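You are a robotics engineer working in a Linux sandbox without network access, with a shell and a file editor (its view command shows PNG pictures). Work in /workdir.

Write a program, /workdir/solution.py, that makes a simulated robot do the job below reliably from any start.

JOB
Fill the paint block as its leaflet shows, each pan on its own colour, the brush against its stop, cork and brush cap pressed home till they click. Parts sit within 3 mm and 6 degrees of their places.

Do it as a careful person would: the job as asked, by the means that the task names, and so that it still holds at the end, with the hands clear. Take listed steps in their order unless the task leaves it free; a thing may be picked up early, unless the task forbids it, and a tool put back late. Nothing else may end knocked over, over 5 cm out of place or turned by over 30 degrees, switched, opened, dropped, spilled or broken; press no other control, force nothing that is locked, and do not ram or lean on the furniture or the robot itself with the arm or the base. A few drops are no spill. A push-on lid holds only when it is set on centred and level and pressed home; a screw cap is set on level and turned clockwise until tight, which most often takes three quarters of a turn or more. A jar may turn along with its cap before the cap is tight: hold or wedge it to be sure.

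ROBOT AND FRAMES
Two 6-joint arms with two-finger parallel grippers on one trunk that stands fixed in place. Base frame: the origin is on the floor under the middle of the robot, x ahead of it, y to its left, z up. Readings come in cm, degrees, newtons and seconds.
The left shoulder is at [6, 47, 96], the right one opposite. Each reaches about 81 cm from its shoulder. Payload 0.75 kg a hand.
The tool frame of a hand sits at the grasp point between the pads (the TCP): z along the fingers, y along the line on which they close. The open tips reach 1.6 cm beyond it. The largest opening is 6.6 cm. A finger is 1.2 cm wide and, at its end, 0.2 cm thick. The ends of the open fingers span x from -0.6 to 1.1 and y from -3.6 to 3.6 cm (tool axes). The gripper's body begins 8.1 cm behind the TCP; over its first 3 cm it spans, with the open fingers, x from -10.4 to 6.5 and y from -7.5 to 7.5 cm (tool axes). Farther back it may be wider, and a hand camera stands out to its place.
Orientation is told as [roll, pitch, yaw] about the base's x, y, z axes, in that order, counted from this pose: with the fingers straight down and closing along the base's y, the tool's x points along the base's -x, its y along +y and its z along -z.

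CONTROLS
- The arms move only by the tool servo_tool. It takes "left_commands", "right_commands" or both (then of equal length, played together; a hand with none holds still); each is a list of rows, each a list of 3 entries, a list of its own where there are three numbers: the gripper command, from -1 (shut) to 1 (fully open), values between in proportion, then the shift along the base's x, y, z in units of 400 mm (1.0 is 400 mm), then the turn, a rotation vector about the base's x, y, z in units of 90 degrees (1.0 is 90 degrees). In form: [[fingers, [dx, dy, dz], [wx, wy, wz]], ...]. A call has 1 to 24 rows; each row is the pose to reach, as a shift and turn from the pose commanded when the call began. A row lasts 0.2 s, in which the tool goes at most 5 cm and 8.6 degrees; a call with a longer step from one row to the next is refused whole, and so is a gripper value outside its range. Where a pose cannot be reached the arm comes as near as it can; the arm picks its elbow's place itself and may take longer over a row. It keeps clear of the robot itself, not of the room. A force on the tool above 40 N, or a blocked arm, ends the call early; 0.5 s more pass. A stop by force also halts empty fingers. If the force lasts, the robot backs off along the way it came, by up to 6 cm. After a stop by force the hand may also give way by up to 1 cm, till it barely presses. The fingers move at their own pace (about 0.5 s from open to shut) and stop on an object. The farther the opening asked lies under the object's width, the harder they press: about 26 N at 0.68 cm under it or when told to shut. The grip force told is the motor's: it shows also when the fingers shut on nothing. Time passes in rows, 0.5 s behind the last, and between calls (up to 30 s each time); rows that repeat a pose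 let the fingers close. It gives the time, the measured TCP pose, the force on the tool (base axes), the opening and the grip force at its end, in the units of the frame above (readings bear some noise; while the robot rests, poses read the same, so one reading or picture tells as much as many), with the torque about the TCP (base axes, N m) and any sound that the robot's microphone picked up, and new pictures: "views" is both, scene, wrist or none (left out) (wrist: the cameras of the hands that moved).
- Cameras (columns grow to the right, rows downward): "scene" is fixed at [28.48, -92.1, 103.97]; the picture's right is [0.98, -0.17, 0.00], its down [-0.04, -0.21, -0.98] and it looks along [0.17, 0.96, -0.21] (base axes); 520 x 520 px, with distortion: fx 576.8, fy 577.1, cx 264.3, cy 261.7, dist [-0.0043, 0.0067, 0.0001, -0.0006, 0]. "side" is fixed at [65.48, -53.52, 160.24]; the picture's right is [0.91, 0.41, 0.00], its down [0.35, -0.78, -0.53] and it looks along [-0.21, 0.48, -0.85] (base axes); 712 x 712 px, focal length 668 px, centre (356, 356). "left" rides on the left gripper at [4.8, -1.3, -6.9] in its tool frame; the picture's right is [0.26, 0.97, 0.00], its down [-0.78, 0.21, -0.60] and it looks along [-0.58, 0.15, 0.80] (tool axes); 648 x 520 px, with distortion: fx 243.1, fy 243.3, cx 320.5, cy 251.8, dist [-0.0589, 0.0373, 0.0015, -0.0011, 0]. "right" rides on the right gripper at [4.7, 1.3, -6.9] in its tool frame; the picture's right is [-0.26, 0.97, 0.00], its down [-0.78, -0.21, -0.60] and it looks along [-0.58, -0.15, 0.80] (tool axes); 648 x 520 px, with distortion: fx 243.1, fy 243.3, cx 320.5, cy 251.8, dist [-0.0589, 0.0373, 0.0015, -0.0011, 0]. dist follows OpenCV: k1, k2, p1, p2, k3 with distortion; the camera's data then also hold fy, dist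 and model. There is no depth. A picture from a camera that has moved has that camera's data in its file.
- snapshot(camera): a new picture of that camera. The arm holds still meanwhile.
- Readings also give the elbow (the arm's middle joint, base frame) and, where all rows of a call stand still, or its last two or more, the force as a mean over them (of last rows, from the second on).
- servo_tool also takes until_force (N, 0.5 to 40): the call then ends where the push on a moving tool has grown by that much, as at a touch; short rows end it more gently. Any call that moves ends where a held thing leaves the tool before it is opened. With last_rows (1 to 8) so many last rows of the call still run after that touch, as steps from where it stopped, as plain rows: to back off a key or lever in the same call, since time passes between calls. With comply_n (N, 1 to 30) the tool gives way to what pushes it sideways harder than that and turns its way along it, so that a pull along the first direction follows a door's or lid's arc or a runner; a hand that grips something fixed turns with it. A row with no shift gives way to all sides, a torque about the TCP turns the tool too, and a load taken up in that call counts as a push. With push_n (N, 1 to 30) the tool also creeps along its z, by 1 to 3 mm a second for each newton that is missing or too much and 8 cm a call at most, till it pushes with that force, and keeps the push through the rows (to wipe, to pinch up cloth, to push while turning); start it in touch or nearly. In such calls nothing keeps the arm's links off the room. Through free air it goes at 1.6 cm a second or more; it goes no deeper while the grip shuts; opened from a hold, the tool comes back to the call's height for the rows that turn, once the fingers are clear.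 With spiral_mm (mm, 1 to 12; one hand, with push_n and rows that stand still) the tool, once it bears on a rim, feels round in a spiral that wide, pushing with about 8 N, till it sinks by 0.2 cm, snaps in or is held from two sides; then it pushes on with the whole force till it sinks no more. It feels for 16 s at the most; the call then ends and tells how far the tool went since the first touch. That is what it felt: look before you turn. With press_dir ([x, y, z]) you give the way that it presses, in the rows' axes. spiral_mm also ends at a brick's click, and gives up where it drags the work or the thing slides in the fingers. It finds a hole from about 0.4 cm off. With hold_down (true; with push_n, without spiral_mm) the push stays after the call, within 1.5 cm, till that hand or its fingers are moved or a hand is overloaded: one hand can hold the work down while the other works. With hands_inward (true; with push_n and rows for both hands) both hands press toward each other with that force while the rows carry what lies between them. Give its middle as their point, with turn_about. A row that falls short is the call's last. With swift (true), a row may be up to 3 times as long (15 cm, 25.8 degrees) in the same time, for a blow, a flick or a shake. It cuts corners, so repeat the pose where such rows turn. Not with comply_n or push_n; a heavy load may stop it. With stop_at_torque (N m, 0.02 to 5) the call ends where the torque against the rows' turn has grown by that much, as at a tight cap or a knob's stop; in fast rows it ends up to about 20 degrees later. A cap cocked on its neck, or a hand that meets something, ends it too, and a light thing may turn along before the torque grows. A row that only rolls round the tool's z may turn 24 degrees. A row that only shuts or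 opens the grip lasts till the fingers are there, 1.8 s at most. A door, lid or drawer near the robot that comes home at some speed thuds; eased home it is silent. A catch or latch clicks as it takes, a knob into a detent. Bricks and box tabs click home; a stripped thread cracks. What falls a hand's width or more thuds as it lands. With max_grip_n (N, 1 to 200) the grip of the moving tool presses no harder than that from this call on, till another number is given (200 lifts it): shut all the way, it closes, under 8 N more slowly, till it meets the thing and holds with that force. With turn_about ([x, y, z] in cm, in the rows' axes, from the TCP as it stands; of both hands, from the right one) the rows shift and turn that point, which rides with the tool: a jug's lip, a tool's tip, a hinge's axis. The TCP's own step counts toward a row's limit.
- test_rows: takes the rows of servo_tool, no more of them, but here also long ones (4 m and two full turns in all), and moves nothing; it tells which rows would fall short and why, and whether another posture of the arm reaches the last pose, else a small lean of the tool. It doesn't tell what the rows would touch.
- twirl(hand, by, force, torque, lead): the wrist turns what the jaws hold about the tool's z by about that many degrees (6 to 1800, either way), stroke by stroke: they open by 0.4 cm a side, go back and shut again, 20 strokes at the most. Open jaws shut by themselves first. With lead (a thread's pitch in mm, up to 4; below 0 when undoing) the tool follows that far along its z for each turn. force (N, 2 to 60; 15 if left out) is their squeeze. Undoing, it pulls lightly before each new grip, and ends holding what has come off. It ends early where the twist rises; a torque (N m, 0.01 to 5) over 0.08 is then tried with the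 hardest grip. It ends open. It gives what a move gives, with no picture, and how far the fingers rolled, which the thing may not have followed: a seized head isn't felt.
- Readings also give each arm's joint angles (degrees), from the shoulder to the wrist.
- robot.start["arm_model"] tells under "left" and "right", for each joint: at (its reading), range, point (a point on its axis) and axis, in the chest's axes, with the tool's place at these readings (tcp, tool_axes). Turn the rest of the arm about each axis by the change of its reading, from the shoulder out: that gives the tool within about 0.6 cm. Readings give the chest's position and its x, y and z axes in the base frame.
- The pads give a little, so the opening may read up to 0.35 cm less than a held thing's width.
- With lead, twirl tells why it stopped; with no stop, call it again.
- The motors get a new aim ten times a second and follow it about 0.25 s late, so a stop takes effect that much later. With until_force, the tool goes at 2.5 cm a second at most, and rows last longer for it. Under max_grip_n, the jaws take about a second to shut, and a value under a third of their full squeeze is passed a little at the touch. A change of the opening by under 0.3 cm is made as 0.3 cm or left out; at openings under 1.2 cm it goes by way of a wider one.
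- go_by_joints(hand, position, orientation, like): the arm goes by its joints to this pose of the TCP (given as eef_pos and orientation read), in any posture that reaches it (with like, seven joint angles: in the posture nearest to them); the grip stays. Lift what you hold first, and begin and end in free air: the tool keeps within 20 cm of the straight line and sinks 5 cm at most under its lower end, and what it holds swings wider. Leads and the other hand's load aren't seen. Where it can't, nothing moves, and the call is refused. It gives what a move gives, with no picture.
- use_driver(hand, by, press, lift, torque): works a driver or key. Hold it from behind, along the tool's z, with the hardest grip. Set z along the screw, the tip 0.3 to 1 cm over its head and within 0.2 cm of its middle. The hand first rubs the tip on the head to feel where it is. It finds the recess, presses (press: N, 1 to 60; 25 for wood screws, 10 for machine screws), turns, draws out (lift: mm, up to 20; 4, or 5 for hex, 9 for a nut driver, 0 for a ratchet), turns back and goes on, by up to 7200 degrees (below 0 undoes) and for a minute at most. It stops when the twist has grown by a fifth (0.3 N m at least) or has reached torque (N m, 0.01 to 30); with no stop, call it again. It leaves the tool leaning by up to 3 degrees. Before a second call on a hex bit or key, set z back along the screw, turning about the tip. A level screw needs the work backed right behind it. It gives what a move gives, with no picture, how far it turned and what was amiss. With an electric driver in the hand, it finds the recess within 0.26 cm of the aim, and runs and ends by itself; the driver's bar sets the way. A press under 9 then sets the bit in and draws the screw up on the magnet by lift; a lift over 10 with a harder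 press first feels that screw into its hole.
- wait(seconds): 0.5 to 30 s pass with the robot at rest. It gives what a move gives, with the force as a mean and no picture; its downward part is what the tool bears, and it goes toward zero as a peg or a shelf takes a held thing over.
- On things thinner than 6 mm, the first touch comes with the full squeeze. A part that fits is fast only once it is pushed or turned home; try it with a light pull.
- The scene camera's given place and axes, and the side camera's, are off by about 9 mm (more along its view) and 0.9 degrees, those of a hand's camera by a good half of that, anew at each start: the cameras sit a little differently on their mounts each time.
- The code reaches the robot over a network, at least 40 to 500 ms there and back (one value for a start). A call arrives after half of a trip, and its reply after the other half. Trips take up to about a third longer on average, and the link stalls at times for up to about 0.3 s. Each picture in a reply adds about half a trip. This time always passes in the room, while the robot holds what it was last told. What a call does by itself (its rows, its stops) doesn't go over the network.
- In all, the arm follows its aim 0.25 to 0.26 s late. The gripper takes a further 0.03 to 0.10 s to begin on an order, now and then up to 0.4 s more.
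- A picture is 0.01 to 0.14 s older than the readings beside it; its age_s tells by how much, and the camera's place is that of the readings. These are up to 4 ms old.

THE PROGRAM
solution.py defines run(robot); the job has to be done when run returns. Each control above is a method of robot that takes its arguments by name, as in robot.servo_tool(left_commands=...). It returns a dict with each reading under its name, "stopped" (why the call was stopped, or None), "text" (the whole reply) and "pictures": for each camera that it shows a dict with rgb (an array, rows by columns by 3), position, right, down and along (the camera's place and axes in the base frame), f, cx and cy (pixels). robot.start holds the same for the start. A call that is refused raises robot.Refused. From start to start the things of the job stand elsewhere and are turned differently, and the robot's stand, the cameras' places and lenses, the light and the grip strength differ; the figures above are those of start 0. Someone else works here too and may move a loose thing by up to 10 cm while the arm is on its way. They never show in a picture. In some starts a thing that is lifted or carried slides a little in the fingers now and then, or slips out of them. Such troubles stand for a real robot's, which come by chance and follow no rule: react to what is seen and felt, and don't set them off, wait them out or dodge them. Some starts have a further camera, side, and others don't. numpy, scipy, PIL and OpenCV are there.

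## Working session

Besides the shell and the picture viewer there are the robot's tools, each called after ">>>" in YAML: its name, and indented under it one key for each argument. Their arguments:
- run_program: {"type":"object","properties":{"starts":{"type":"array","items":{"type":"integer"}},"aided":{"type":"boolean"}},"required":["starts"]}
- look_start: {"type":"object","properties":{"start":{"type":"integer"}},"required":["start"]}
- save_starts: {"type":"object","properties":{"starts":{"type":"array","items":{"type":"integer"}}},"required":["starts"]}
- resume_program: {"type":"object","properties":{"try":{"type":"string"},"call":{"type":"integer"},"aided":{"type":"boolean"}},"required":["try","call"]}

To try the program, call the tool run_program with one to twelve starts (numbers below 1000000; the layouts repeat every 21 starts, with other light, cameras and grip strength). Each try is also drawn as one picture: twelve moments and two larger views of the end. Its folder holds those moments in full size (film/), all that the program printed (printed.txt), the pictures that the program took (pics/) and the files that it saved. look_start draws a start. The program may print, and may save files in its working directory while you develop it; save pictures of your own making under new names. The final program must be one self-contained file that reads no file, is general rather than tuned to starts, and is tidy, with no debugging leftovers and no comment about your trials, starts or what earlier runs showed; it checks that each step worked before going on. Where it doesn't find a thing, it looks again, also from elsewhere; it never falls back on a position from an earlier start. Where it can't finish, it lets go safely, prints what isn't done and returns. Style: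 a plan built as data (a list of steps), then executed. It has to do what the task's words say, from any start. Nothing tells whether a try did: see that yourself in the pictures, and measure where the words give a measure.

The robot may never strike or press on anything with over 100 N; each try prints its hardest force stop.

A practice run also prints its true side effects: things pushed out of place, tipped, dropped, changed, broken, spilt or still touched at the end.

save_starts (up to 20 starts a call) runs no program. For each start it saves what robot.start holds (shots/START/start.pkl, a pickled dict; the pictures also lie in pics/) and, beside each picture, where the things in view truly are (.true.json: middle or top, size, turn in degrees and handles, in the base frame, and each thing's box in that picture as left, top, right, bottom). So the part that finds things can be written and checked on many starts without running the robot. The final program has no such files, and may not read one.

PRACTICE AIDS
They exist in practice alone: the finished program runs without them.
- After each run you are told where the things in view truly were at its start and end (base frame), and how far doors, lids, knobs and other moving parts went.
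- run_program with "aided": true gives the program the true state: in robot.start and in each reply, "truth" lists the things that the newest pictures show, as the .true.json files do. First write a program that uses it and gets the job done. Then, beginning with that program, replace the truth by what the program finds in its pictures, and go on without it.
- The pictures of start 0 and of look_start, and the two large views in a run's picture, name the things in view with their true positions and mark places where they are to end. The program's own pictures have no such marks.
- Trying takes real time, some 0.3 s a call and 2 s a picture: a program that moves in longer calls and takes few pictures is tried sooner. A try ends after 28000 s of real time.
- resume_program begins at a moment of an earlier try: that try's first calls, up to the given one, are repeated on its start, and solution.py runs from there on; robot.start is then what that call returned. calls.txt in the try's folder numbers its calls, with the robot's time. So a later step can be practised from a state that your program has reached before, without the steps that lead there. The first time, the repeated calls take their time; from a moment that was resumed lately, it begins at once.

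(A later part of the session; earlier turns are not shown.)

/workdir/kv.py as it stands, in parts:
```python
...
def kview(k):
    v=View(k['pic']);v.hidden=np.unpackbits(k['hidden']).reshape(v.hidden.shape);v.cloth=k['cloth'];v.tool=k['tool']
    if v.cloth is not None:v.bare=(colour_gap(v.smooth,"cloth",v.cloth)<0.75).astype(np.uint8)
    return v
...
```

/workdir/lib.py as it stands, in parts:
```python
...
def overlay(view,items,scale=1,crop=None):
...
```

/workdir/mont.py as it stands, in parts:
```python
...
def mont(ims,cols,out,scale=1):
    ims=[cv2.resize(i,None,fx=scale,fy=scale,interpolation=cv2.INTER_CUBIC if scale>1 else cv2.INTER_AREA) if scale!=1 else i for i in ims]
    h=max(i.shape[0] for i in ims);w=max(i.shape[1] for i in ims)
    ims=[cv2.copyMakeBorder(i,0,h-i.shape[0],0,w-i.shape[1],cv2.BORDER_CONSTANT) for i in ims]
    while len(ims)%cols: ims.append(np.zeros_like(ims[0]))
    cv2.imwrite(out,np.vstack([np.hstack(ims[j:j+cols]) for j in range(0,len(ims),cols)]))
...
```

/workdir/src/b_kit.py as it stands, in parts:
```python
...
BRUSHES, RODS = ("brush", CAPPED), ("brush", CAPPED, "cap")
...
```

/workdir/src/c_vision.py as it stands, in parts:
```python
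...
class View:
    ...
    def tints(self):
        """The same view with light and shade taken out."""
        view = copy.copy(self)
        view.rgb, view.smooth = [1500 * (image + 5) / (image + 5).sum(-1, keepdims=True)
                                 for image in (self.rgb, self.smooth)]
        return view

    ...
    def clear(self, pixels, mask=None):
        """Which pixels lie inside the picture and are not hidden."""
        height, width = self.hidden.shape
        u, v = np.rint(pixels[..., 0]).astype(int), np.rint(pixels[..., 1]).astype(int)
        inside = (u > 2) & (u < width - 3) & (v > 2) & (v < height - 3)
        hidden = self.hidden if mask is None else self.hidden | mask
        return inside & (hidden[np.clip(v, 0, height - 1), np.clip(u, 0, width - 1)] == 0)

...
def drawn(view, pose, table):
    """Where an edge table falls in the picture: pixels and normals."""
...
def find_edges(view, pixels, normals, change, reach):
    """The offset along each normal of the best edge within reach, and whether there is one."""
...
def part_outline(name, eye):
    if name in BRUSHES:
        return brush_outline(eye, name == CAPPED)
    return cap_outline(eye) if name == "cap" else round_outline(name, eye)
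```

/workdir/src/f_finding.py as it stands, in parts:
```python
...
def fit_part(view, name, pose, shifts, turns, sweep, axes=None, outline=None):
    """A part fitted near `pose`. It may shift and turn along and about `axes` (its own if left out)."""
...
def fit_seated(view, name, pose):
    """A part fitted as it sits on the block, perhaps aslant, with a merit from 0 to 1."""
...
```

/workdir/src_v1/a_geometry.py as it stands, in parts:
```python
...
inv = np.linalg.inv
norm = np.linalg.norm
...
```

```bash
cd /workdir && cat src/k_job.py src/l_run.py; cat dev_log.py x_cap.py q5.py q7.py
```

```text
# ---------------------------------------------------------------- the steps of the job

def way_in(name):
    """A round part's way home in three moves, each a list of (ahead, up, tipped in degrees) from its home.

    It comes tipped, so that its low edge dips into the well and is led to the middle by the well's far wall.
    """
    if name == "cork":
        return [(-0.1, 1.36, 5)], [(-0.1 + 0.02 * k, 1.36 - 0.2 * k, 5) for k in range(1, 6)], [(0, -0.04, 0)]
    low = 0.1 * SIZES[name][0]
    slide = zip(np.interp(range(9), [0, 3, 8], [-0.3, -0.28, 0.12]), np.interp(range(9), [0, 3, 8], [0.9 + low, 0.65, 0.25]))
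    return [(-0.3, 1.0 + low, 6)], [(x, z, 6) for x, z in slide], [(-0.1 if name == "pot" else 0, 0.05, 0)]


def offset(ahead, up, tipped=0, aside=0):
    return frame(turn(LEFT * np.radians(tipped)), (ahead, aside, up))


def lies_home(miss):
    ends = carry(miss, [BRUSH_TIP, -BRUSH_TIP]) - [BRUSH_TIP, -BRUSH_TIP]
    return -0.6 < miss[0, 3] < 0.2 and norm(miss[1:3, 3]) < 0.3 and abs(ends[:, 1:]).max() < 0.5


class Job(Dragging):
    """The steps. One whose result already holds does nothing."""

    corked = False

    def bring(self, arm, over):
        """Carries the held part to a pose near its home and looks at both. Gives its home as seen from there."""
        name = arm.part
        for _ in range(3):
            home, relief, reserve = self.berth(name)
            pose = way_to(arm, name, home, inv(arm.held), relief - 0.2, reserve - 1.25)[1]
            if pose is None:
                raise Trouble(f"the {name} can't be put home as it is held")
            seat = inv(self.block) @ pose
            self.travel(arm, pose @ over @ inv(arm.held), look=True)
            view = self.look(arm)
            if not self.feel(view):
                raise Trouble(f"the {name} sits badly in the fingers")
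            if view.block is None:
                self.find_block(arm)
            elif norm(gap(arm.pose @ arm.held, view.block @ seat @ over)[:3]) < 1.2:
                return view.block @ seat
        raise Trouble(f"the {name} doesn't come over its place")

    def guide(self, arm, home, moves, free=False):
        """Leads the held part through poses near its home, one call for each list of them."""
        for move in moves:
            tools = [home @ offset(*point) @ inv(arm.held) for point in move]
            arm.follow(arm.line(tools[0], 0.3) if len(tools) == 1 else arm.through(tools), free=free)

    def insert(self, name):
        """Fetches a round part and lets go of it in its place."""
        arm = self.fetch(name)
        moves = way_in(name)
        home = self.bring(arm, offset(0, moves[0][0][1] + 0.9, moves[0][0][2]))
        self.guide(arm, home, moves[:1], free=True)
        self.guide(arm, home, moves[1:])
        self.let_go(arm)
        return arm

    def inspect(self, arm, name):
        """How a part sits: its pose relative to its home, from the picture just taken or else from a new one."""
        self.loose[name] = self.home(name)
        self.lost.pop(name, None)
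        view = self.look(arm)
        if view.block is None:
            self.find_block(arm)
            self.loose[name] = self.home(name)
            self.view_from(arm, middle(name, self.home(name)), 7)
            view = self.look(arm)
        home = (self.block if view.block is None else view.block) @ HOMES[name]
        fit = fit_seated(view, name, home)
        if fit.merit < 0.3:
            self.lose(name)
            raise Trouble(f"the {name} is not in its place")
        self.loose[name] = fit.world
        return inv(home) @ fit.world

    def settle_in(self, name):
        self.seated.add(name)
        del self.loose[name]

    def touch(self, arm, point, alone=True, lean=10):
        """Brings the shut fingertips down to a point."""
        ways = [(pitch, side) for pitch in range(lean, 42, 4) for side in range(-60, 61, 20)]
        tools = np.array([tool_at(point, arm.bearing(point) + np.radians(side), np.radians(pitch)) for pitch, side in ways])
        best = cheapest(arm, shifted(tools, UP * 0.8), abs(np.array(ways)) @ (1, 0.3), self.relief(), 0, 0.5)[1]
        if best is None:
            raise Trouble(f"the {arm.side} fingertips can't get there")
        arm.width = 0
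        self.travel(arm, shifted(tools[best], UP * 1.5), alone)
        arm.descend(tools[best], 0.7)

    def seat(self, name):
        """A pan, the dish or the pot goes into its well; if it sticks aslant, its high side is pushed down."""
        if name in self.seated:
            return
        radius, height = SIZES[name]
        arm = self.insert(name)
        for pushes_left in (2, 1, 0):
            miss = self.inspect(arm, name)
            if is_home(miss):
                return self.settle_in(name)
            if not pushes_left or tilt(miss) < 0.04:
                raise Trouble(f"the {name} doesn't sit in its well")
            pose = self.loose[name]
            high = -unit(pose[:3, 2] * (1, 1, 0))
            self.touch(arm, carry(pose, UP * height) + high * (radius / 2 if name in PAINT else radius - 0.15))
            arm.move(shifted(arm.pose, -0.6 * UP - 0.4 * high), 0.2, free=False)
            arm.lift(1.5)
            arm.width = open_for(name)
            arm.lift(1.5, look=True)

    def cork(self):
        """The cork is set on the pot and pressed till it clicks."""
        if "cork" in self.seated:
            return
        if self.corked:
            arm = self.nearest_arm(self.home("cork")[:3, 3])
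        else:
            for each in self.arms:
                each.clicked = False
            arm = self.insert("cork")
            self.inspect(arm, "cork")
        for _ in range(2):
            pose = self.loose.get("cork", self.home("cork"))
            self.touch(arm, carry(pose, UP * (SIZES["cork"][1] - 0.1)) - pose[:3, 2] * (1, 1, 0) * 5)
            for force in (6, 11, 16, 22, 28):
                press({arm: -UP * force})
                self.corked |= arm.clicked
                if self.corked:
                    break
            press({arm: np.zeros(3)})
            arm.lift(1.5)
            arm.width = open_for("cork")
            arm.lift(2.0, look=True)
            if is_home(self.inspect(arm, "cork")) and self.corked:
                return self.settle_in("cork")
        raise Trouble("the cork doesn't click home")

    def lay(self, name):
        """The brush is laid between its pegs and slid against its stop."""
        if name not in self.loose and name not in self.lost:
            return
        if name in self.loose and lies_home(inv(self.home(name)) @ self.loose[name]):
            self.look_at(self.right, name)
            if lies_home(self.inspect(self.right, name)):
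                return self.settle_in(name)
        arm = self.fetch(name)
        home = self.bring(arm, offset(0.6, 1.8))
        arm.reach(home @ offset(0.6, 0.85) @ inv(arm.held), 0.3, 0.22, 3)
        self.guide(arm, home, [[(0.6, 0.15)], [(-0.35, 0.15)], [(-0.35, -0.05)]])
        self.let_go(arm)
        if not lies_home(self.inspect(arm, name)):
            raise Trouble(f"the {name} doesn't lie against its stop")
        self.settle_in(name)

    def face_bristles(self, arm, home):
        """Brings the cap's mouth in front of the brush's tip, by sight. Gives the tip's place from the cap's home."""
        brush = home @ inv(HOMES["cap"]) @ HOMES["brush"]
        tip = carry(inv(home) @ brush, BRUSH_TIP)
        for look, height in enumerate([1.2] + [0.12] * 6):
            arm.move(home @ offset(tip[0] + 2.7, height, 0, tip[1]) @ inv(arm.held), 0.4, look=True)
            view = hand_view(arm)
            fit = fit_part(view, "brush", brush, [0.3, 0.4, 0.05], [0.01, 0.3, 2], [0.6, 0.7, 0],
                           outline=bristle_outline)
            if fit.loose_share > 0.8 and fit.sought > 16:
                tip = carry(inv(home) @ fit.world, BRUSH_TIP)
            elif look == 0:
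                break
            felt, miss = self.feel(view), carry(inv(home) @ arm.pose @ arm.held, CAP_MOUTH) - tip
            if felt and abs(miss[1]) < 0.17 and -0.1 < miss[2] < 0.28:
                return tip
        raise Trouble("the cap doesn't come in front of the bristles")

    def thread(self, arm, home, tip):
        """Takes the bristles into the cap, lifts it over the pegs, lets it roll in between them and holds it anew."""
        x, y = tip[0] + 1.55, tip[1]
        self.guide(arm, home, [[(x, 0.05, 0, y)], [(x - 0.05, 0.7, 0, y / 2)], [(1.8, 0.7)]], free=True)
        self.guide(arm, home, [[(1.7, 0.1)]])
        self.release(arm, 1.0)
        pose = home @ offset((inv(home) @ self.loose["cap"])[0, 3], 0)
        self.clasp(arm, "cap", pose)
        arm.follow([arm.joints], look=True, free=False)
        self.feel(hand_view(arm))
        miss = inv(home) @ arm.pose @ arm.held
        if miss[0, 3] > 2.3 or carry(miss, CAP_MOUTH)[2] > 0.45:
            raise Trouble("the cap doesn't go between its pegs")

    def push_on(self, arm, home):
        """Presses the cap on till it clicks, while the left hand holds the block."""
        self.touch(self.left, carry(self.block, STEADY), alone=False, lean=30)
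        inward, across = -self.block[:3, 0], self.block[:3, 1]
        anchors = {self.left: self.left.joints, arm: arm.line(shifted(arm.pose, 0.8 * inward), 1.0)[-1]}
        for force in range(0, 22, 3):
            press({arm: force * (inward + 0.2 * across) - 4 * UP, self.left: -15 * UP - force * inward}, anchors)
            miss = (inv(home) @ arm.pose @ arm.held)[:3, 3]
            if arm.clicked or miss[0] < -0.8 or norm(miss[1:]) > 0.9:
                break
        press({arm: -2 * UP, self.left: -10 * UP})
        if not arm.clicked:
            raise Trouble("the cap doesn't click home")

    def cap_brush(self):
        if "brush" not in self.seated:
            return
        arm = self.fetch("cap")
        home = self.bring(arm, offset(0, 3, 0, 1))
        arm.clicked = self.mouth_known = False
        self.unseat("brush")
        tip = self.face_bristles(arm, home)
        try:
            self.thread(arm, home, tip)
            self.push_on(arm, home)
        except Trouble:
            self.guide(arm, home, [[(2.0, 0.1)], [(2.0, 0.7)], [(4.4, 0.7)]])
            raise
        self.let_go(arm)
        del self.loose["cap"], self.loose["brush"]
        self.loose[CAPPED] = self.home(CAPPED)
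        press({self.left: np.zeros(3)})
        self.left.lift(4)

    def look_at(self, arm, name):
        """Takes a close picture of a part's home."""
        arm.width = open_for(name)
        if name in RODS:
            hold = holds_for(name, STEEPEST)[0][1]
            self.travel(arm, shifted(self.home(name) @ hold, UP * 5), look=True)
        else:
            self.view_from(arm, middle(name, self.home(name)), 5)

    def check(self):
        """A last look at all the parts; one that is not home after all is left to be done again."""
        self.right.width = OPEN
        self.view_from(self.right, self.block[:3, 3], 10)
        view = self.look(self.right)
        for name in sorted(self.seated - {"pot", CAPPED}):
            home = (self.block if view.block is None else view.block) @ HOMES[name]
            fit = fit_seated(view, name, home)
            if fit.merit < 0.3 or not is_home(inv(home) @ fit.world):
                arm = self.nearest_arm(home[:3, 3])
                self.look_at(arm, name)
                self.unseat(name)
                if not is_home(self.inspect(arm, name)):
                    raise Trouble(f"the {name} has come out of its place")
                self.settle_in(name)

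    def withdraw(self):
        for arm in self.arms:
            self.park(arm)
# ---------------------------------------------------------------- the plan

PLAN = [("look over the table", Job.look_over),
        ("draw the block near", Job.draw_block_near),
        *[(f"seat the {name} pan", Job.seat, name) for name in PAINT],
        ("seat the dish", Job.seat, "dish"),
        ("seat the pot", Job.seat, "pot"),
        ("cork the pot", Job.cork),
        ("lay the brush against its stop", Job.lay, "brush"),
        ("cap the brush", Job.cap_brush),
        ("see that the capped brush lies against its stop", Job.lay, CAPPED),
        ("check the filled block", Job.check)]
ATTEMPTS = 4


def attempt(robot, title, action, *arguments):
    """Runs an action and tells whether it went through."""
    try:
        action(*arguments)
        return True
    except (Trouble, robot.Refused) as trouble:
        print(f"{title}: {trouble}")
        return False


def run(robot):
    """Works through the plan; after a trouble it makes safe and takes the plan from the top again."""
    job, troubles, step = Job(robot), [0] * len(PLAN), 0
    while step < len(PLAN):
        title, action, *arguments = PLAN[step]
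        if attempt(robot, title, action, job, *arguments):
            step += 1
            continue
        attempt(robot, "make safe", job.recover)
        troubles[step] += 1
        if troubles[step] == ATTEMPTS:
            break
        step = 0
    attempt(robot, "withdraw", job.withdraw)
    print("not done: " + "; ".join(entry[0] for entry in PLAN[step:]) if PLAN[step:] else "the paint block is filled")
# development wrapper: logs and saves data
import pickle,time,sys
np.set_printoptions(precision=2,suppress=True,linewidth=200)
def dg(x): return np.r_[x[:3],np.degrees(x[3:])]
LOGF=open('dev.txt','w');KEEP=[];NC=[0]
def log(*a): print(f'[{NC[0]}]',*a,file=LOGF,flush=True)
def _wrap(owner,name,after):
    f=getattr(owner,name) if not isinstance(owner,dict) else owner[name]
    def g(*a,**k):
        r=f(*a,**k);after(r,*a,**k);return r
    if isinstance(owner,dict):owner[name]=g
    else:setattr(owner,name,g)
G=globals()
def _note(r,arm,reply,aim):
    if getattr(_note,'last',None) is not reply:NC[0]+=1
    _note.last=reply
    ls=[l for l in reply['text'].split('\n') if not l.startswith(('t:','left_','right_','chest','right joints','left joints','truth')) and l.strip()]
    ls=[l for l in ls if not l.startswith('stops so far')]
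    if ls or reply['stopped']:log('   note',ls,reply['stopped'])
_wrap(Arm,'note',_note)
def _keep(tag,view,**kw):
    KEEP.append(dict(tag=tag,n=NC[0],pic=dict(rgb=view.rgb.astype(np.uint8),f=view.focal[0],fy=view.focal[1],cx=view.centre[0],cy=view.centre[1],dist=view.dist,right=view.pose[:3,0],down=view.pose[:3,1],along=view.pose[:3,2],position=view.pose[:3,3]),hidden=np.packbits(view.hidden),cloth=getattr(view,'cloth',None),tool=view.tool,**kw))
_wrap(G,'fit_seated',lambda r,v,n,p:(log('   seated?',n,f'{r.share:.2f} {r.merit:.2f}',dg(gap(p,r.world))),_keep('seated',v,name=n,pose=p,fit=r.world)))
_wrap(G,'fit_block',lambda r,v,b,*a,**k:log('   block',v.arm.side,f'{r.share:.2f}/{r.loose_share:.2f}',r.sought,dg(gap(b,v.pose@r.pose))) if a else None)
def _mouth(r,view,pose):
    face=colour_at(view,carry(pose,0.25*ring(8)[:,[2,0,1]]-2.1*AHEAD));side=colour_at(view,carry(pose,strip(-1.5,1.5)))
    log('   mouth',r,face,side,pose[:3,3],np.degrees(heading(pose[:3,0])));_keep('mouth',view,pose=pose,result=r)
_wrap(G,'shows_mouth',_mouth)
_fp=fit_part
def fit_part(view,name,pose,*a,**k):
    r=_fp(view,name,pose,*a,**k);c=sys._getframe(1).f_code.co_name
    if c in('feel','face_bristles'):
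        d=gap(pose,r.world);log('  ',c,name,f'{r.share:.2f}',dg(np.r_[pose[:3,:3].T@d[:3],pose[:3,:3].T@d[3:]]))
        if r.share<.7 or name in RODS:_keep(c,view,name=name,pose=pose,fit=r.world)
    return r
_fl=fit_lying
def fit_lying(view,name,pose,sweep):
    r=_fl(view,name,pose,sweep)
    if sys._getframe(1).f_code.co_name=='sight':
        log('   sight',name,f'{r.share:.2f} {r.merit:.2f}',r.world[:3,3],dg(gap(pose,r.world)))
        if r.merit<.45:_keep('sight',view,name=name,pose=pose,fit=r.world)
    return r
_pk=Hands.pick
def _pick(s,arm,name,pose,hold):
    log('pick',name,arm.side,'at',pose[:3,3],'lean',round(np.degrees(tilt(hold@frame(FINGERS_DOWN)))),'swerve',round(np.degrees(wrap(heading(pose[:3,0])-arm.bearing(pose[:3,3])))))
    r=_pk(s,arm,name,pose,hold);log('   picked',r,arm.reading('grip_width'),dg(gap(inv(hold),arm.held)) if r else '');return r
Hands.pick=_pick
_wrap(Hands,'put_down',lambda r,s,arm,spot:log('   put down'))
_wrap(Scene,'lose',lambda r,s,n:log('   LOST',n))
_wrap(Scene,'recognise',lambda r,s,v:(log('   recognise; still lost',list(s.lost)),[_keep('search',x,lost=list(s.lost)) for x in v]))
_wrap(Scene,'find_block',lambda r,s,a:log('   FOUND BLOCK',s.survey.place))
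_wrap(Dragging,'best_route',lambda r,s:log('route',(r[0]*[1,1,57.3]).round(1).tolist(),r[1]))
_wrap(Dragging,'best_stroke',lambda r,s,g:log('stroke',r[0].side,r[1][:3,3],'lean',round(np.degrees(tilt(r[1]@frame(FINGERS_DOWN)))),r[2].round(1),r[3]*[1,1,57.3]))
_gd=Job.guide
def _guide(s,arm,seat,moves,*a,**k):
    out=[]
    for m in moves:
        _gd(s,arm,seat,[m],*a,**k);out.append(f"{(inv(seat)@arm.pose@arm.held)[:3,3]} F{np.round(arm.reading('contact_force')).astype(int)}")
    log('   guide swerve',round(np.degrees(wrap(heading(seat[:3,0])-arm.bearing(seat[:3,3])))),' | '.join(out))
Job.guide=_guide
_wrap(G,'press',lambda r,f,*a:log('   press',[(a.side,v.round(0),carry(a.pose,TIP),a.reading('contact_force')) for a,v in f.items()]))
_wrap(Survey,'update',lambda r,s,v,f,*a:log('   chi',round(s.chi),r,s.place*[1,1,57.3]) if s.chi>20 else None)
_wrap(Job,'face_bristles',lambda r,s,arm,home:log('   faced tip',r,'mouth',carry(inv(home)@arm.pose@arm.held,CAP_MOUTH)))
_wrap(Job,'thread',lambda r,s,arm,home,tip:log('   threaded',dg(gap(np.eye(4),inv(home)@arm.pose@arm.held))))
_wrap(Job,'push_on',lambda r,s,arm,home:log('   pushed',dg(gap(np.eye(4),inv(home)@arm.pose@arm.held))))
_wrap(Job,'inspect',lambda r,s,arm,n:log('   inspect',n,dg(gap(np.eye(4),r))))
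MOVES=[]
_fo=Arm.follow
def _follow(arm,path,*a,**k):
    rec=dict(n=NC[0],side=arm.side,by=[sys._getframe(i).f_code.co_name for i in(1,2,3)],q0=arm.joints,aim0=arm.aim,sag=arm.drift.copy(),path=np.array(path),part=arm.part)
    _fo(arm,path,*a,**k);rec.update(q=arm.joints,aim=arm.aim,F=arm.reading('contact_force'),t=arm.reply['t']);MOVES.append(rec)
Arm.follow=_follow
_at=attempt
def attempt(robot,title,action,*a):
    log('==',title,'t',round(time.process_time()))
    def act(*a):
        if a:attempt.job=a[0]
        try:action(*a)
        except Exception as e:
            import traceback;log('TROUBLE',e,[f.name for f in traceback.extract_tb(e.__traceback__)]);raise
    r=_at(robot,title,act,*a)
    if title.startswith('look over') and r:
        j=a[0];log('block',j.survey.place*[1,1,57.3],'front',j.bench.front,{n:p[:2,3].round(1).tolist() for n,p in j.loose.items()},list(j.lost))
        pickle.dump((j.survey.place,j.loose,j.bench.__dict__,[x.errors for x in j.arms],robot.start),open('state.pkl','wb'))
    return r
_run=run
def run(robot):
    try:_run(robot)
    finally:
        j=attempt.job;log('end block',j.survey.place*[1,1,57.3] if j.survey else None);pickle.dump(KEEP,open('keep.pkl','wb'));pickle.dump(MOVES,open('moves.pkl','wb'))
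PLAN[:]=[p for p in PLAN if not p[0].startswith(('seat the','cork')) or p[0]=='seat the dish']
from kv import *
import lib
K=[]
for run in('018','019'):
  for i in (1,2,3,4,5,6,24,26):
    txt=open(f'runs/{run}_start{i}/dev.txt').read()
    for k in keeps(run,i):
        n=k['n'];k['id']=(run,i,n)
        if k['tag']=='seated' and k['name'] in RODS and f'[{n}]    inspect' in txt:
            if K and K[-1][1]['id']==k['id']:continue
            K.append((k['name'],k))
        if k['tag']=='feel' and f'[{n}]    threaded' in txt:K.append(('thread',k))
        elif k['tag']=='feel':K.append(('feel '+k['name'],k))
        if k['tag']=='mouth':K.append(('mouth',k))
def run(kind,show=False):
    out=[]
    for kd,k in K:
        if kd!=kind:continue
        v=kview(k);P=k['pose']
        if kind in BRUSHES:f=fit_seated(v,kind,P)
        elif kind=='mouth':f=fit_part(v,'cap',flat(*P[:2,3],74.65,heading(P[:3,0])),[1,1,.3],[.01,5,6],[.5,.5,0]);P=flat(*P[:2,3],74.65,heading(P[:3,0]))
        else:f=fit_part(v,k['name'],P,[.4,.06,.2],[.01,8,1.5],[.4,0,.4])
        out.append(np.r_[dg(gap(np.eye(4),inv(P)@f.world))[[0,1,2,4,5]],f.share,f.loose_share])
        if show:print(k['id'],out[-1])
    out=np.array(out);print(kind,len(out),'med',np.median(out,0),'sd',out.std(0),'min share',out[:,-2:].min(0))
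if __name__=='__main__':
  for rb,rc in((.64,.65),(.63,.635),(.65,.66)):
    lib.RB,lib.RC=rb,rc;print(rb,rc)
    for kind in('brush',CAPPED,'thread','mouth','feel brush','feel cap','feel capped brush'):run(kind)
from q5 import *
for r in((.6,.64,.59,-5.65,.58),(.59,.635,.6,-5.7,.57),(.61,.64,.58,-5.75,.59)):
    lib.RA,lib.RB,lib.RC,lib.RD,lib.RE=r;print(r)
    for kind in('brush',CAPPED,'thread','mouth','feel brush','feel cap','feel capped brush'):run(kind)
```

```bash
cd /workdir && cat lib.py kv.py mont.py ed.py rp.py; python q7.py
```

```text
import glob,pickle,json,time,sys
for _f in sorted(glob.glob('/workdir/src/*.py')):
    exec(compile(open(_f).read(),_f,'exec'))
from mont import mont
np.set_printoptions(precision=2,suppress=True,linewidth=200)
def dg(x): return np.r_[x[:3],np.degrees(x[3:])]
def truth_of(i): return {t['name']:t for f in glob.glob(f'/workdir/shots/{i}/pics/*.true.json') for t in json.load(open(f))['things']}
def overlay(view,items,scale=1,crop=None):
    im=np.clip(view.rgb,0,255).astype(np.uint8)[:,:,::-1]
    x0,y0,x1,y1=crop or (0,0,im.shape[1],im.shape[0])
    x0=max(0,int(x0));y0=max(0,int(y0))
    im=cv2.resize(im[y0:int(y1),x0:int(x1)],None,fx=scale,fy=scale,interpolation=cv2.INTER_CUBIC)
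    for pose,table,col in items:
        px=view.project(carry(pose,table[:,:3]))
        for u in px[view.clear(px)]: cv2.circle(im,tuple(np.round((u-[x0,y0]+.5)*scale-.5).astype(int)),1,col,-1)
    return im
from lib import *
def kview(k):
    v=View(k['pic']);v.hidden=np.unpackbits(k['hidden']).reshape(v.hidden.shape);v.cloth=k['cloth'];v.tool=k['tool']
    if v.cloth is not None:v.bare=(colour_gap(v.smooth,"cloth",v.cloth)<0.75).astype(np.uint8)
    return v
def keeps(run,i):return pickle.load(open(f'runs/{run}_start{i}/keep.pkl','rb'))
def crop(v,P,r,size=300,items=()):
    c=v.pixels(P[:3,3]);im=overlay(v,items,size/(2*r),(c[0]-r,c[1]-r,c[0]+r,c[1]+r));return im
import sys,cv2,numpy as np
def mont(ims,cols,out,scale=1):
    ims=[cv2.resize(i,None,fx=scale,fy=scale,interpolation=cv2.INTER_CUBIC if scale>1 else cv2.INTER_AREA) if scale!=1 else i for i in ims]
    h=max(i.shape[0] for i in ims);w=max(i.shape[1] for i in ims)
    ims=[cv2.copyMakeBorder(i,0,h-i.shape[0],0,w-i.shape[1],cv2.BORDER_CONSTANT) for i in ims]
    while len(ims)%cols: ims.append(np.zeros_like(ims[0]))
    cv2.imwrite(out,np.vstack([np.hstack(ims[j:j+cols]) for j in range(0,len(ims),cols)]))
if __name__=='__main__':
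    out=sys.argv[1];cols=int(sys.argv[2]);sc=float(sys.argv[3])
    ims=[]
    for f in sys.argv[4:]:
        im=cv2.imread(f);cv2.putText(im,f.split('/')[-1][:-4],(5,20),0,.6,(0,0,255),2);ims.append(im)
    mont(ims,cols,out,sc)
def sub(p,*pairs):
    p='/workdir/src/'+p;s=open(p).read()
    for a,b in zip(pairs[::2],pairs[1::2]):
        assert s.count(a)==1,(p,s.count(a),a)
        s=s.replace(a,b)
    open(p,'w').write(s)
def between(p,a,b,new):
    p='/workdir/src/'+p;s=open(p).read();i=s.index(a);j=s.index(b,i) if b else len(s)
    open(p,'w').write(s[:i]+new+s[j:])
# offline replay of the look-over from a run's pictures
from sv import *
import os
def pics(run,i):
    out=[]
    for f in sorted(glob.glob(f'runs/{run}_start{i}/pics/*.json')):
        n,side=os.path.basename(f)[:-5].split('_')
        if int(n)>0 and side in('left','right'):out.append((int(n),side,f))
    return out
def loadpic(f):
    d=json.load(open(f));d['rgb']=cv2.imread(f[:-5]+'.png')[:,:,::-1].copy();return d
class Replay(Job):
    def __init__(s,run,i):
        start=pickle.load(open(f'runs/{run}_start{i}/state.pkl','rb'))[4]
        super().__init__(Fake(start));s.pics=pics(run,i)
        s.moves={m['n']:m for m in pickle.load(open(f'runs/{run}_start{i}/moves.pkl','rb'))}
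    def travel(s,arm,goal,alone=True,look=False):
        n,side,f=s.pics.pop(0);assert side==arm.side,(n,side)
        d=loadpic(f);arm.reply={'pictures':{side:d},f'{side}_grip_width':6.61}
        arm.joints=arm.chain.posture(View(d).pose@inv(arm.drawn_mount));s.n=n
    def view_from(s,arm,*a,**k):
        s.travel(arm,None);return hand_view(arm)
if __name__=='__main__':
    run=sys.argv[1]
    up=Survey.update
    def update(s,view,fit):
        d=dg(gap(s.block,view.pose@fit.pose));r=up(s,view,fit);print('  ',view.arm.side,f'{fit.share:.2f}',fit.sought,d,r,np.round(getattr(s,'chi',0),1));return r
    Survey.update=update
    for i in map(int,sys.argv[2:]):
        print(i);j=Replay(run,i);t=time.time()
        if os.environ.get('FAST'):
            import builtins;Job.map_table=lambda *a:None;globals()['find_parts']=lambda *a:{}
            Scene.look_over.__globals__['find_parts']=lambda *a:{}
        j.look_over();print(j.survey.place*[1,1,57.3],time.time()-t)
        for a in j.arms:e=a.errors;print('    ',np.degrees(e[:6]).round(1),dg(e[6:12]).round(2),dg(e[12:]).round(2),dg(gap(a.drawn_mount,a.mount)))
(0.6, 0.64, 0.59, -5.65, 0.58)
brush 44 med [-0.09  0.05  0.17  0.49 -0.02  0.73  0.86] sd [0.08 0.09 0.07 0.8  0.54 0.06 0.05] min share [0.57 0.72]
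capped brush 11 med [ 0.05  0.04  0.11  1.59 -0.49  0.7   0.87] sd [0.27 0.03 0.17 0.56 0.51 0.05 0.04] min share [0.63 0.78]
thread 10 med [-0.08  0.03  0.06  3.54 -1.19  0.77  0.92] sd [0.1  0.02 0.1  3.5  0.68 0.08 0.04] min share [0.64 0.86]
mouth 42 med [-0.03  0.02 -0.08  0.23 -0.07  0.82  0.97] sd [0.33 0.05 0.23 2.45 0.8  0.12 0.09] min share [0.54 0.6 ]
feel brush 43 med [ 0.03 -0.02  0.06  0.65  0.16  0.64  0.8 ] sd [0.05 0.03 0.06 0.79 0.39 0.08 0.06] min share [0.43 0.63]
feel cap 134 med [ 0.01  0.03  0.17  7.84 -1.02  0.81  0.92] sd [0.07 0.02 0.13 3.52 0.84 0.12 0.1 ] min share [0.48 0.57]
feel capped brush 7 med [ 0.01  0.03  0.07 -3.73 -0.53  0.45  0.58] sd [0.29 0.02 0.07 2.92 0.39 0.07 0.07] min share [0.31 0.49]
(0.59, 0.635, 0.6, -5.7, 0.57)
brush 44 med [-0.09  0.04  0.17  0.32  0.06  0.73  0.86] sd [0.08 0.09 0.06 0.84 0.51 0.07 0.06] min share [0.57 0.73]
capped brush 11 med [ 0.03  0.02  0.15  1.1  -0.15  0.69  0.87] sd [0.27 0.04 0.15 1.14 0.52 0.05 0.05] min share [0.63 0.78]
thread 10 med [-0.08  0.02 -0.02  1.45 -0.8   0.8   0.9 ] sd [0.1  0.02 0.08 2.93 0.55 0.09 0.06] min share [0.7  0.84]
mouth 42 med [ 0.08  0.   -0.15 -0.44  0.07  0.82  0.97] sd [0.29 0.06 0.2  2.31 0.85 0.13 0.1 ] min share [0.51 0.6 ]
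feel brush 43 med [ 0.03 -0.02  0.05  0.59  0.15  0.64  0.81] sd [0.05 0.02 0.07 0.83 0.37 0.08 0.07] min share [0.48 0.63]
feel cap 134 med [ 0.02  0.02  0.11  6.28 -0.81  0.82  0.93] sd [0.06 0.02 0.12 3.48 0.83 0.12 0.1 ] min share [0.52 0.58]
feel capped brush 7 med [ 0.28  0.04 -0.06  2.   -0.24  0.45  0.6 ] sd [0.2  0.02 0.23 4.64 0.44 0.07 0.06] min share [0.35 0.51]
(0.61, 0.64, 0.58, -5.75, 0.59)
brush 44 med [-0.08  0.06  0.15 -0.15 -0.11  0.77  0.87] sd [0.08 0.09 0.07 0.79 0.54 0.06 0.06] min share [0.63 0.74]
capped brush 11 med [-0.    0.02 -0.01  1.47 -0.48  0.73  0.87] sd [0.28 0.04 0.14 1.03 0.51 0.05 0.04] min share [0.61 0.79]
thread 10 med [-0.08  0.03  0.13  6.42 -1.28  0.73  0.93] sd [0.1  0.02 0.11 2.74 0.66 0.1  0.04] min share [0.64 0.87]
mouth 42 med [-0.14  0.03  0.01  1.22 -0.39  0.82  0.97] sd [0.35 0.05 0.22 2.72 0.89 0.12 0.1 ] min share [0.51 0.57]
feel brush 43 med [ 0.03 -0.02  0.04  0.27  0.12  0.66  0.8 ] sd [0.05 0.03 0.07 0.77 0.4  0.08 0.07] min share [0.47 0.61]
feel cap 134 med [ 0.01  0.04  0.23  9.53 -1.23  0.77  0.91] sd [0.08 0.02 0.15 3.99 0.85 0.11 0.11] min share [0.46 0.59]
feel capped brush 7 med [ 0.01  0.03  0.03 -2.62 -0.26  0.47  0.57] sd [0.24 0.02 0.05 3.15 0.47 0.08 0.06] min share [0.34 0.54]
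```

```bash
cd /workdir && cat > q8.py <<'E'
from q5 import *
lib.RA,lib.RB,lib.RC,lib.RD,lib.RE=.61,.64,.605,-5.75,.59
def show(kind,idx,out):
    ims=[]
    ks=[k for kd,k in K if kd==kind]
    for i in idx:
        k=ks[i];v=kview(k);P=k['pose'];n=k['name']
        f=fit_part(v,n,P,[.4,.06,.2],[.01,8,1.5],[.4,0,.4]) if kind not in BRUSHES else fit_seated(v,n,P)
        tb=part_outline(n,inv(f.pose)[:3,3])
        t=v.tints();px,nm=drawn(v,f.pose,tb);off,found=find_edges(t,px,nm,tb[:,9:],2)
        ok=found&(abs(off)<.8)
        sh=v.clear(px);lo=px[sh].min(0)-15;hi=px[sh].max(0)+15;c=(lo+hi)/2;r=(hi-lo).max()/2
        box=(c[0]-r,c[1]-r,c[0]+r,c[1]+r)
        ims.append(overlay(v,[(f.pose,tb[ok],(0,255,0)),(f.pose,tb[~ok],(0,0,255))],500/(2*r),box)[:500,:500])
        t.rgb=np.repeat((t.smooth[...,1:2]-440)*2,3,-1)
        ims.append(overlay(t,[],500/(2*r),box)[:500,:500])
    mont(ims,4,out)
if __name__=='__main__':
    show('feel brush',[0,10],'a.png');show('feel capped brush',[0,4],'b.png');show('feel cap',[0,5],'c.png')
    cv2.imwrite('a.png',np.vstack([cv2.imread(f)for f in('a.png','b.png','c.png')]))
E
python q8.py
```

```text
(no output)
```

View /workdir/a.png

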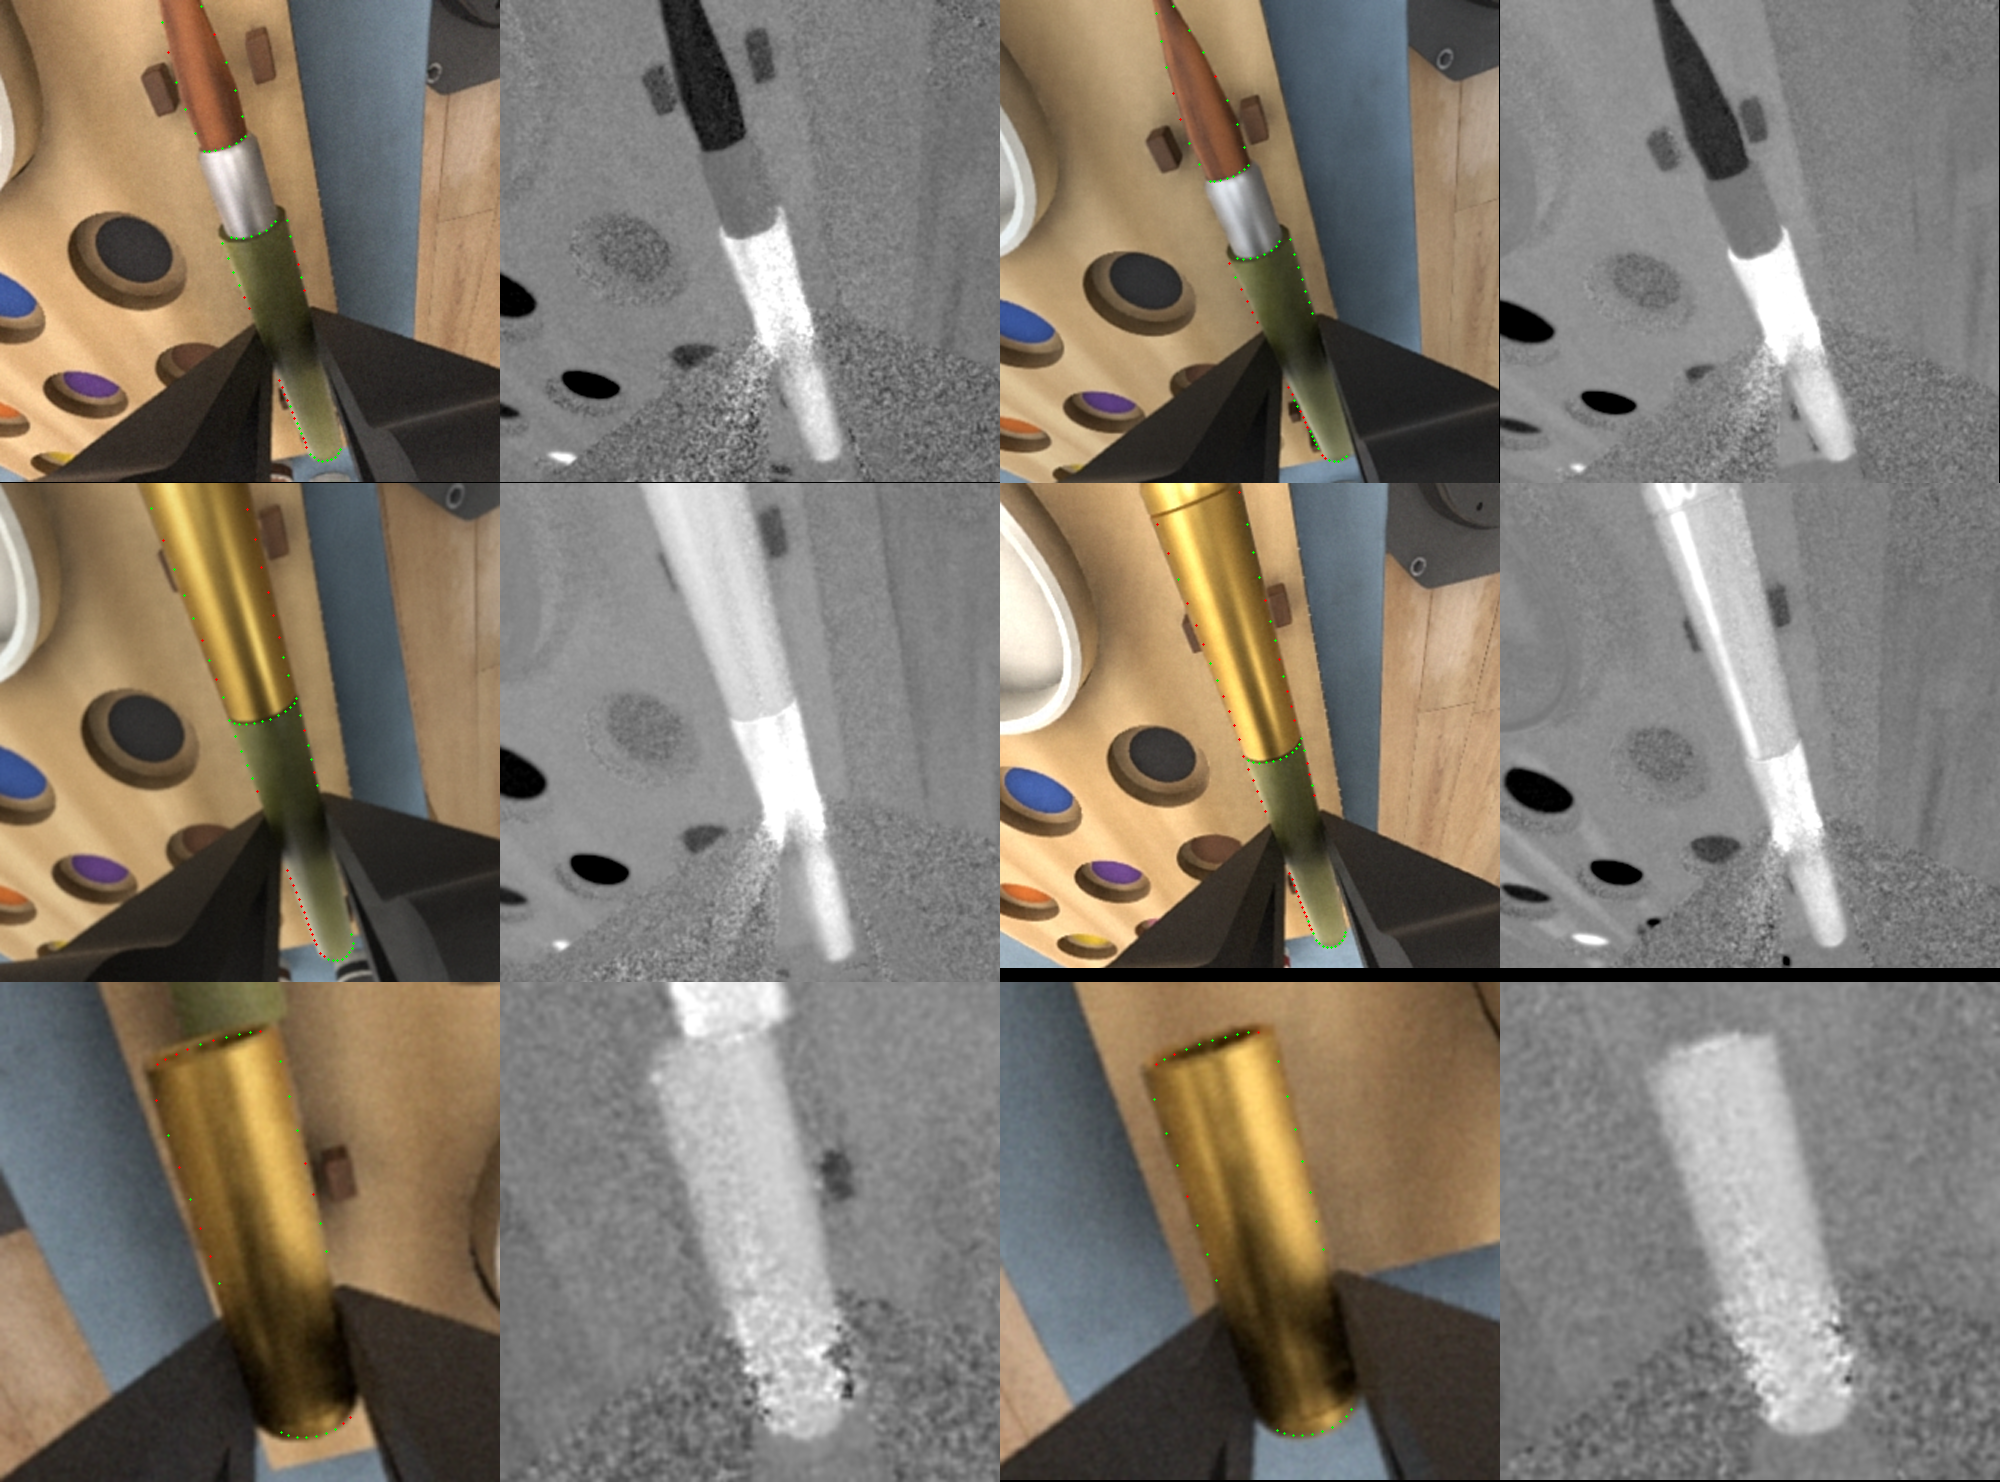

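```bash
cd /workdir && grep -h "feel" runs/017_start*/dev.txt runs/016_start*/dev.txt | grep -v -E "brush|cap" | python -c "
import sys,re,numpy as np
np.set_printoptions(precision=2,suppress=True,linewidth=200)
R=[]
for l in sys.stdin:
    m=re.search(r'feel (\w+) ([\d.]+) \[(.*)\]',l)
    if m:R.append((m[1],float(m[2]),np.array(m[3].split(),float)))
A=np.array([r[2] for r in R]);print(len(A),np.median(A,0),A.std(0))
for r in R:
    if np.linalg.norm(r[2][:3])>.3 or abs(r[2][3:]).max()>3.5:print(r)
"; grep -h "feel brush" runs/01[789]_start*/dev.txt | head -70 | cut -c1-90 | paste - -
```

```text
217 [ 0.06  0.    0.01 -0.08 -0.39  0.  ] [0.16 0.01 0.08 0.49 0.64 0.  ]
('pink', 1.0, array([ 0.13, -0.01, -0.42, -0.19, -1.8 , -0.  ]))
('purple', 1.0, array([ 0.31,  0.01,  0.1 ,  0.24, -1.16,  0.  ]))
('black', 1.0, array([ 0.3 ,  0.01,  0.14, -0.13, -1.02,  0.  ]))
('cork', 0.74, array([ 0.44, -0.03, -0.12,  1.14,  0.25, -0.01]))
('pot', 0.67, array([-0.14,  0.07, -0.62,  0.69, -1.77,  0.01]))
('blue', 0.98, array([ 0.2 , -0.  ,  0.31,  0.09, -1.34,  0.  ]))
('pink', 0.28, array([ 0.99,  0.05, -0.11,  1.32,  1.67, -0.01]))
('pink', 0.56, array([-1.59,  0.01,  0.26, -1.11,  2.06,  0.02]))
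('dish', 0.95, array([ 0.1 ,  0.  ,  0.35, -0.35, -0.41,  0.  ]))
[186]    feel brush 0.91 [-0.02 -0.   -0.13  0.    0.91  0.05]	[175]    feel brush 0.72 [-0.04 -0.04 -0.13  0.   -2.04  0.04]
[213]    feel brush 0.90 [-0.05 -0.01 -0.02 -0.    0.92 -0.14]	[195]    feel brush 0.68 [-0.02 -0.08 -0.12  0.    0.99  0.71]
[199]    feel brush 0.91 [-0.05  0.01 -0.09 -0.    1.04  0.04]	[212]    feel brush 0.92 [ 0.03  0.01  0.01 -0.    0.84 -0.28]
[193]    feel brush 0.93 [-0.09  0.   -0.09 -0.   -0.2  -0.22]	[199]    feel brush 0.90 [ 0.08 -0.02  0.1  -0.    0.02  0.02]
[182]    feel brush 0.93 [-0.07  0.    0.06 -0.    0.88 -0.06]	[53]    feel brush 0.78 [-0.11 -0.   -0.09 -0.    0.97  0.03]
[82]    feel brush 0.90 [-0.08  0.   -0.01 -0.    0.65  0.06]	[109]    feel brush 0.83 [-0.12  0.   -0.01  0.    0.84  0.09]
[138]    feel brush 0.72 [ 0.02 -0.07 -0.08 -0.    0.27  0.06]	[56]    feel brush 0.81 [-0.03  0.01 -0.02 -0.    1.21  0.03]
[86]    feel brush 0.82 [ 0.03  0.01  0.01 -0.    1.03  0.08]	[117]    feel brush 0.88 [-0.04  0.01  0.01 -0.    0.81  0.08]
[149]    feel brush 0.86 [ 0.01  0.01 -0.01  0.    1.07  0.37]	[61]    feel brush 0.68 [-0.1  -0.06 -0.09  0.    0.69  0.8 ]
[89]    feel brush 0.75 [ 0.01 -0.05 -0.08  0.   -0.87 -0.1 ]	[117]    feel brush 0.88 [-0.01 -0.01  0.01 -0.    0.94 -0.25]
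[145]    feel brush 0.86 [-0.08 -0.01  0.07 -0.    0.29 -0.61]	[73]    feel brush 0.72 [-0.03 -0.04 -0.19  0.   -1.26 -0.31]
[114]    feel brush 0.77 [ 0.08 -0.05 -0.06  0.   -1.51 -0.  ]	[144]    feel brush 0.75 [ 0.02 -0.03  0.08  0.   -2.31 -0.41]
[67]    feel brush 0.69 [ 0.06 -0.05 -0.13 -0.   -0.99  0.41]	[96]    feel brush 0.75 [ 0.03 -0.05 -0.15  0.   -2.2   0.1 ]
[123]    feel brush 0.77 [-0.01  0.01 -0.1  -0.    0.93 -0.15]	[151]    feel brush 0.92 [-0.01  0.   -0.09 -0.   -0.09 -0.  ]
[53]    feel brush 0.64 [ 0.03 -0.05 -0.17  0.   -1.18  0.11]	[80]    feel brush 0.70 [ 0.05 -0.05 -0.19  0.   -2.05 -0.01]
[107]    feel brush 0.83 [ 0.06 -0.01  0.02 -0.    0.55 -0.35]	[135]    feel brush 0.76 [-0.1   0.   -0.07 -0.    0.6  -0.04]
[72]    feel brush 0.81 [ 0.03 -0.04 -0.1   0.   -0.1   0.53]	[99]    feel brush 0.73 [ 0.08 -0.03 -0.08  0.   -1.31  0.3 ]
[131]    feel brush 0.79 [ 0.09 -0.03 -0.12 -0.   -0.82  0.83]	[162]    feel brush 0.73 [-0.05  0.   -0.31  0.   -0.8  -0.31]
[176]    feel brush 0.83 [0.02 0.   0.01 0.   3.7  0.33]	[88]    feel brush 0.83 [-0.06 -0.    0.05 -0.    1.02  0.02]
[116]    feel brush 0.86 [-0.11  0.    0.01 -0.    0.95  0.48]	[145]    feel brush 0.85 [-0.05  0.   -0.05  0.    0.99  0.74]
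[173]    feel brush 0.88 [-0.08 -0.01  0.01 -0.    1.16 -0.1 ]	[52]    feel brush 0.74 [ 0.05 -0.03 -0.23  0.   -2.56  0.24]
[62]    feel brush 0.85 [ 0.02  0.01  0.03 -0.    0.86 -0.17]	[59]    feel brush 0.73 [-0.02 -0.06 -0.1   0.    0.65  0.33]
[72]    feel brush 0.68 [-0.05 -0.01  0.08 -0.    1.76 -0.49]	[71]    feel brush 0.85 [ 0.03 -0.04 -0.07  0.   -0.99 -0.15]
[60]    feel brush 0.74 [ 0.07 -0.07 -0.05  0.    0.44  0.91]	[61]    feel brush 0.86 [-0.    0.01 -0.02 -0.    0.89  0.04]
[74]    feel brush 0.85 [ 0.04 -0.06 -0.06  0.    0.94  0.89]	[122]    feel brush 0.90 [ 0.09 -0.02 -0.15  0.   -1.96 -0.11]
[167]    feel brush 0.83 [ 0.09 -0.02 -0.15  0.   -1.78 -0.15]	[69]    feel brush 0.73 [-0.06 -0.06 -0.06  0.    0.17  0.75]
```

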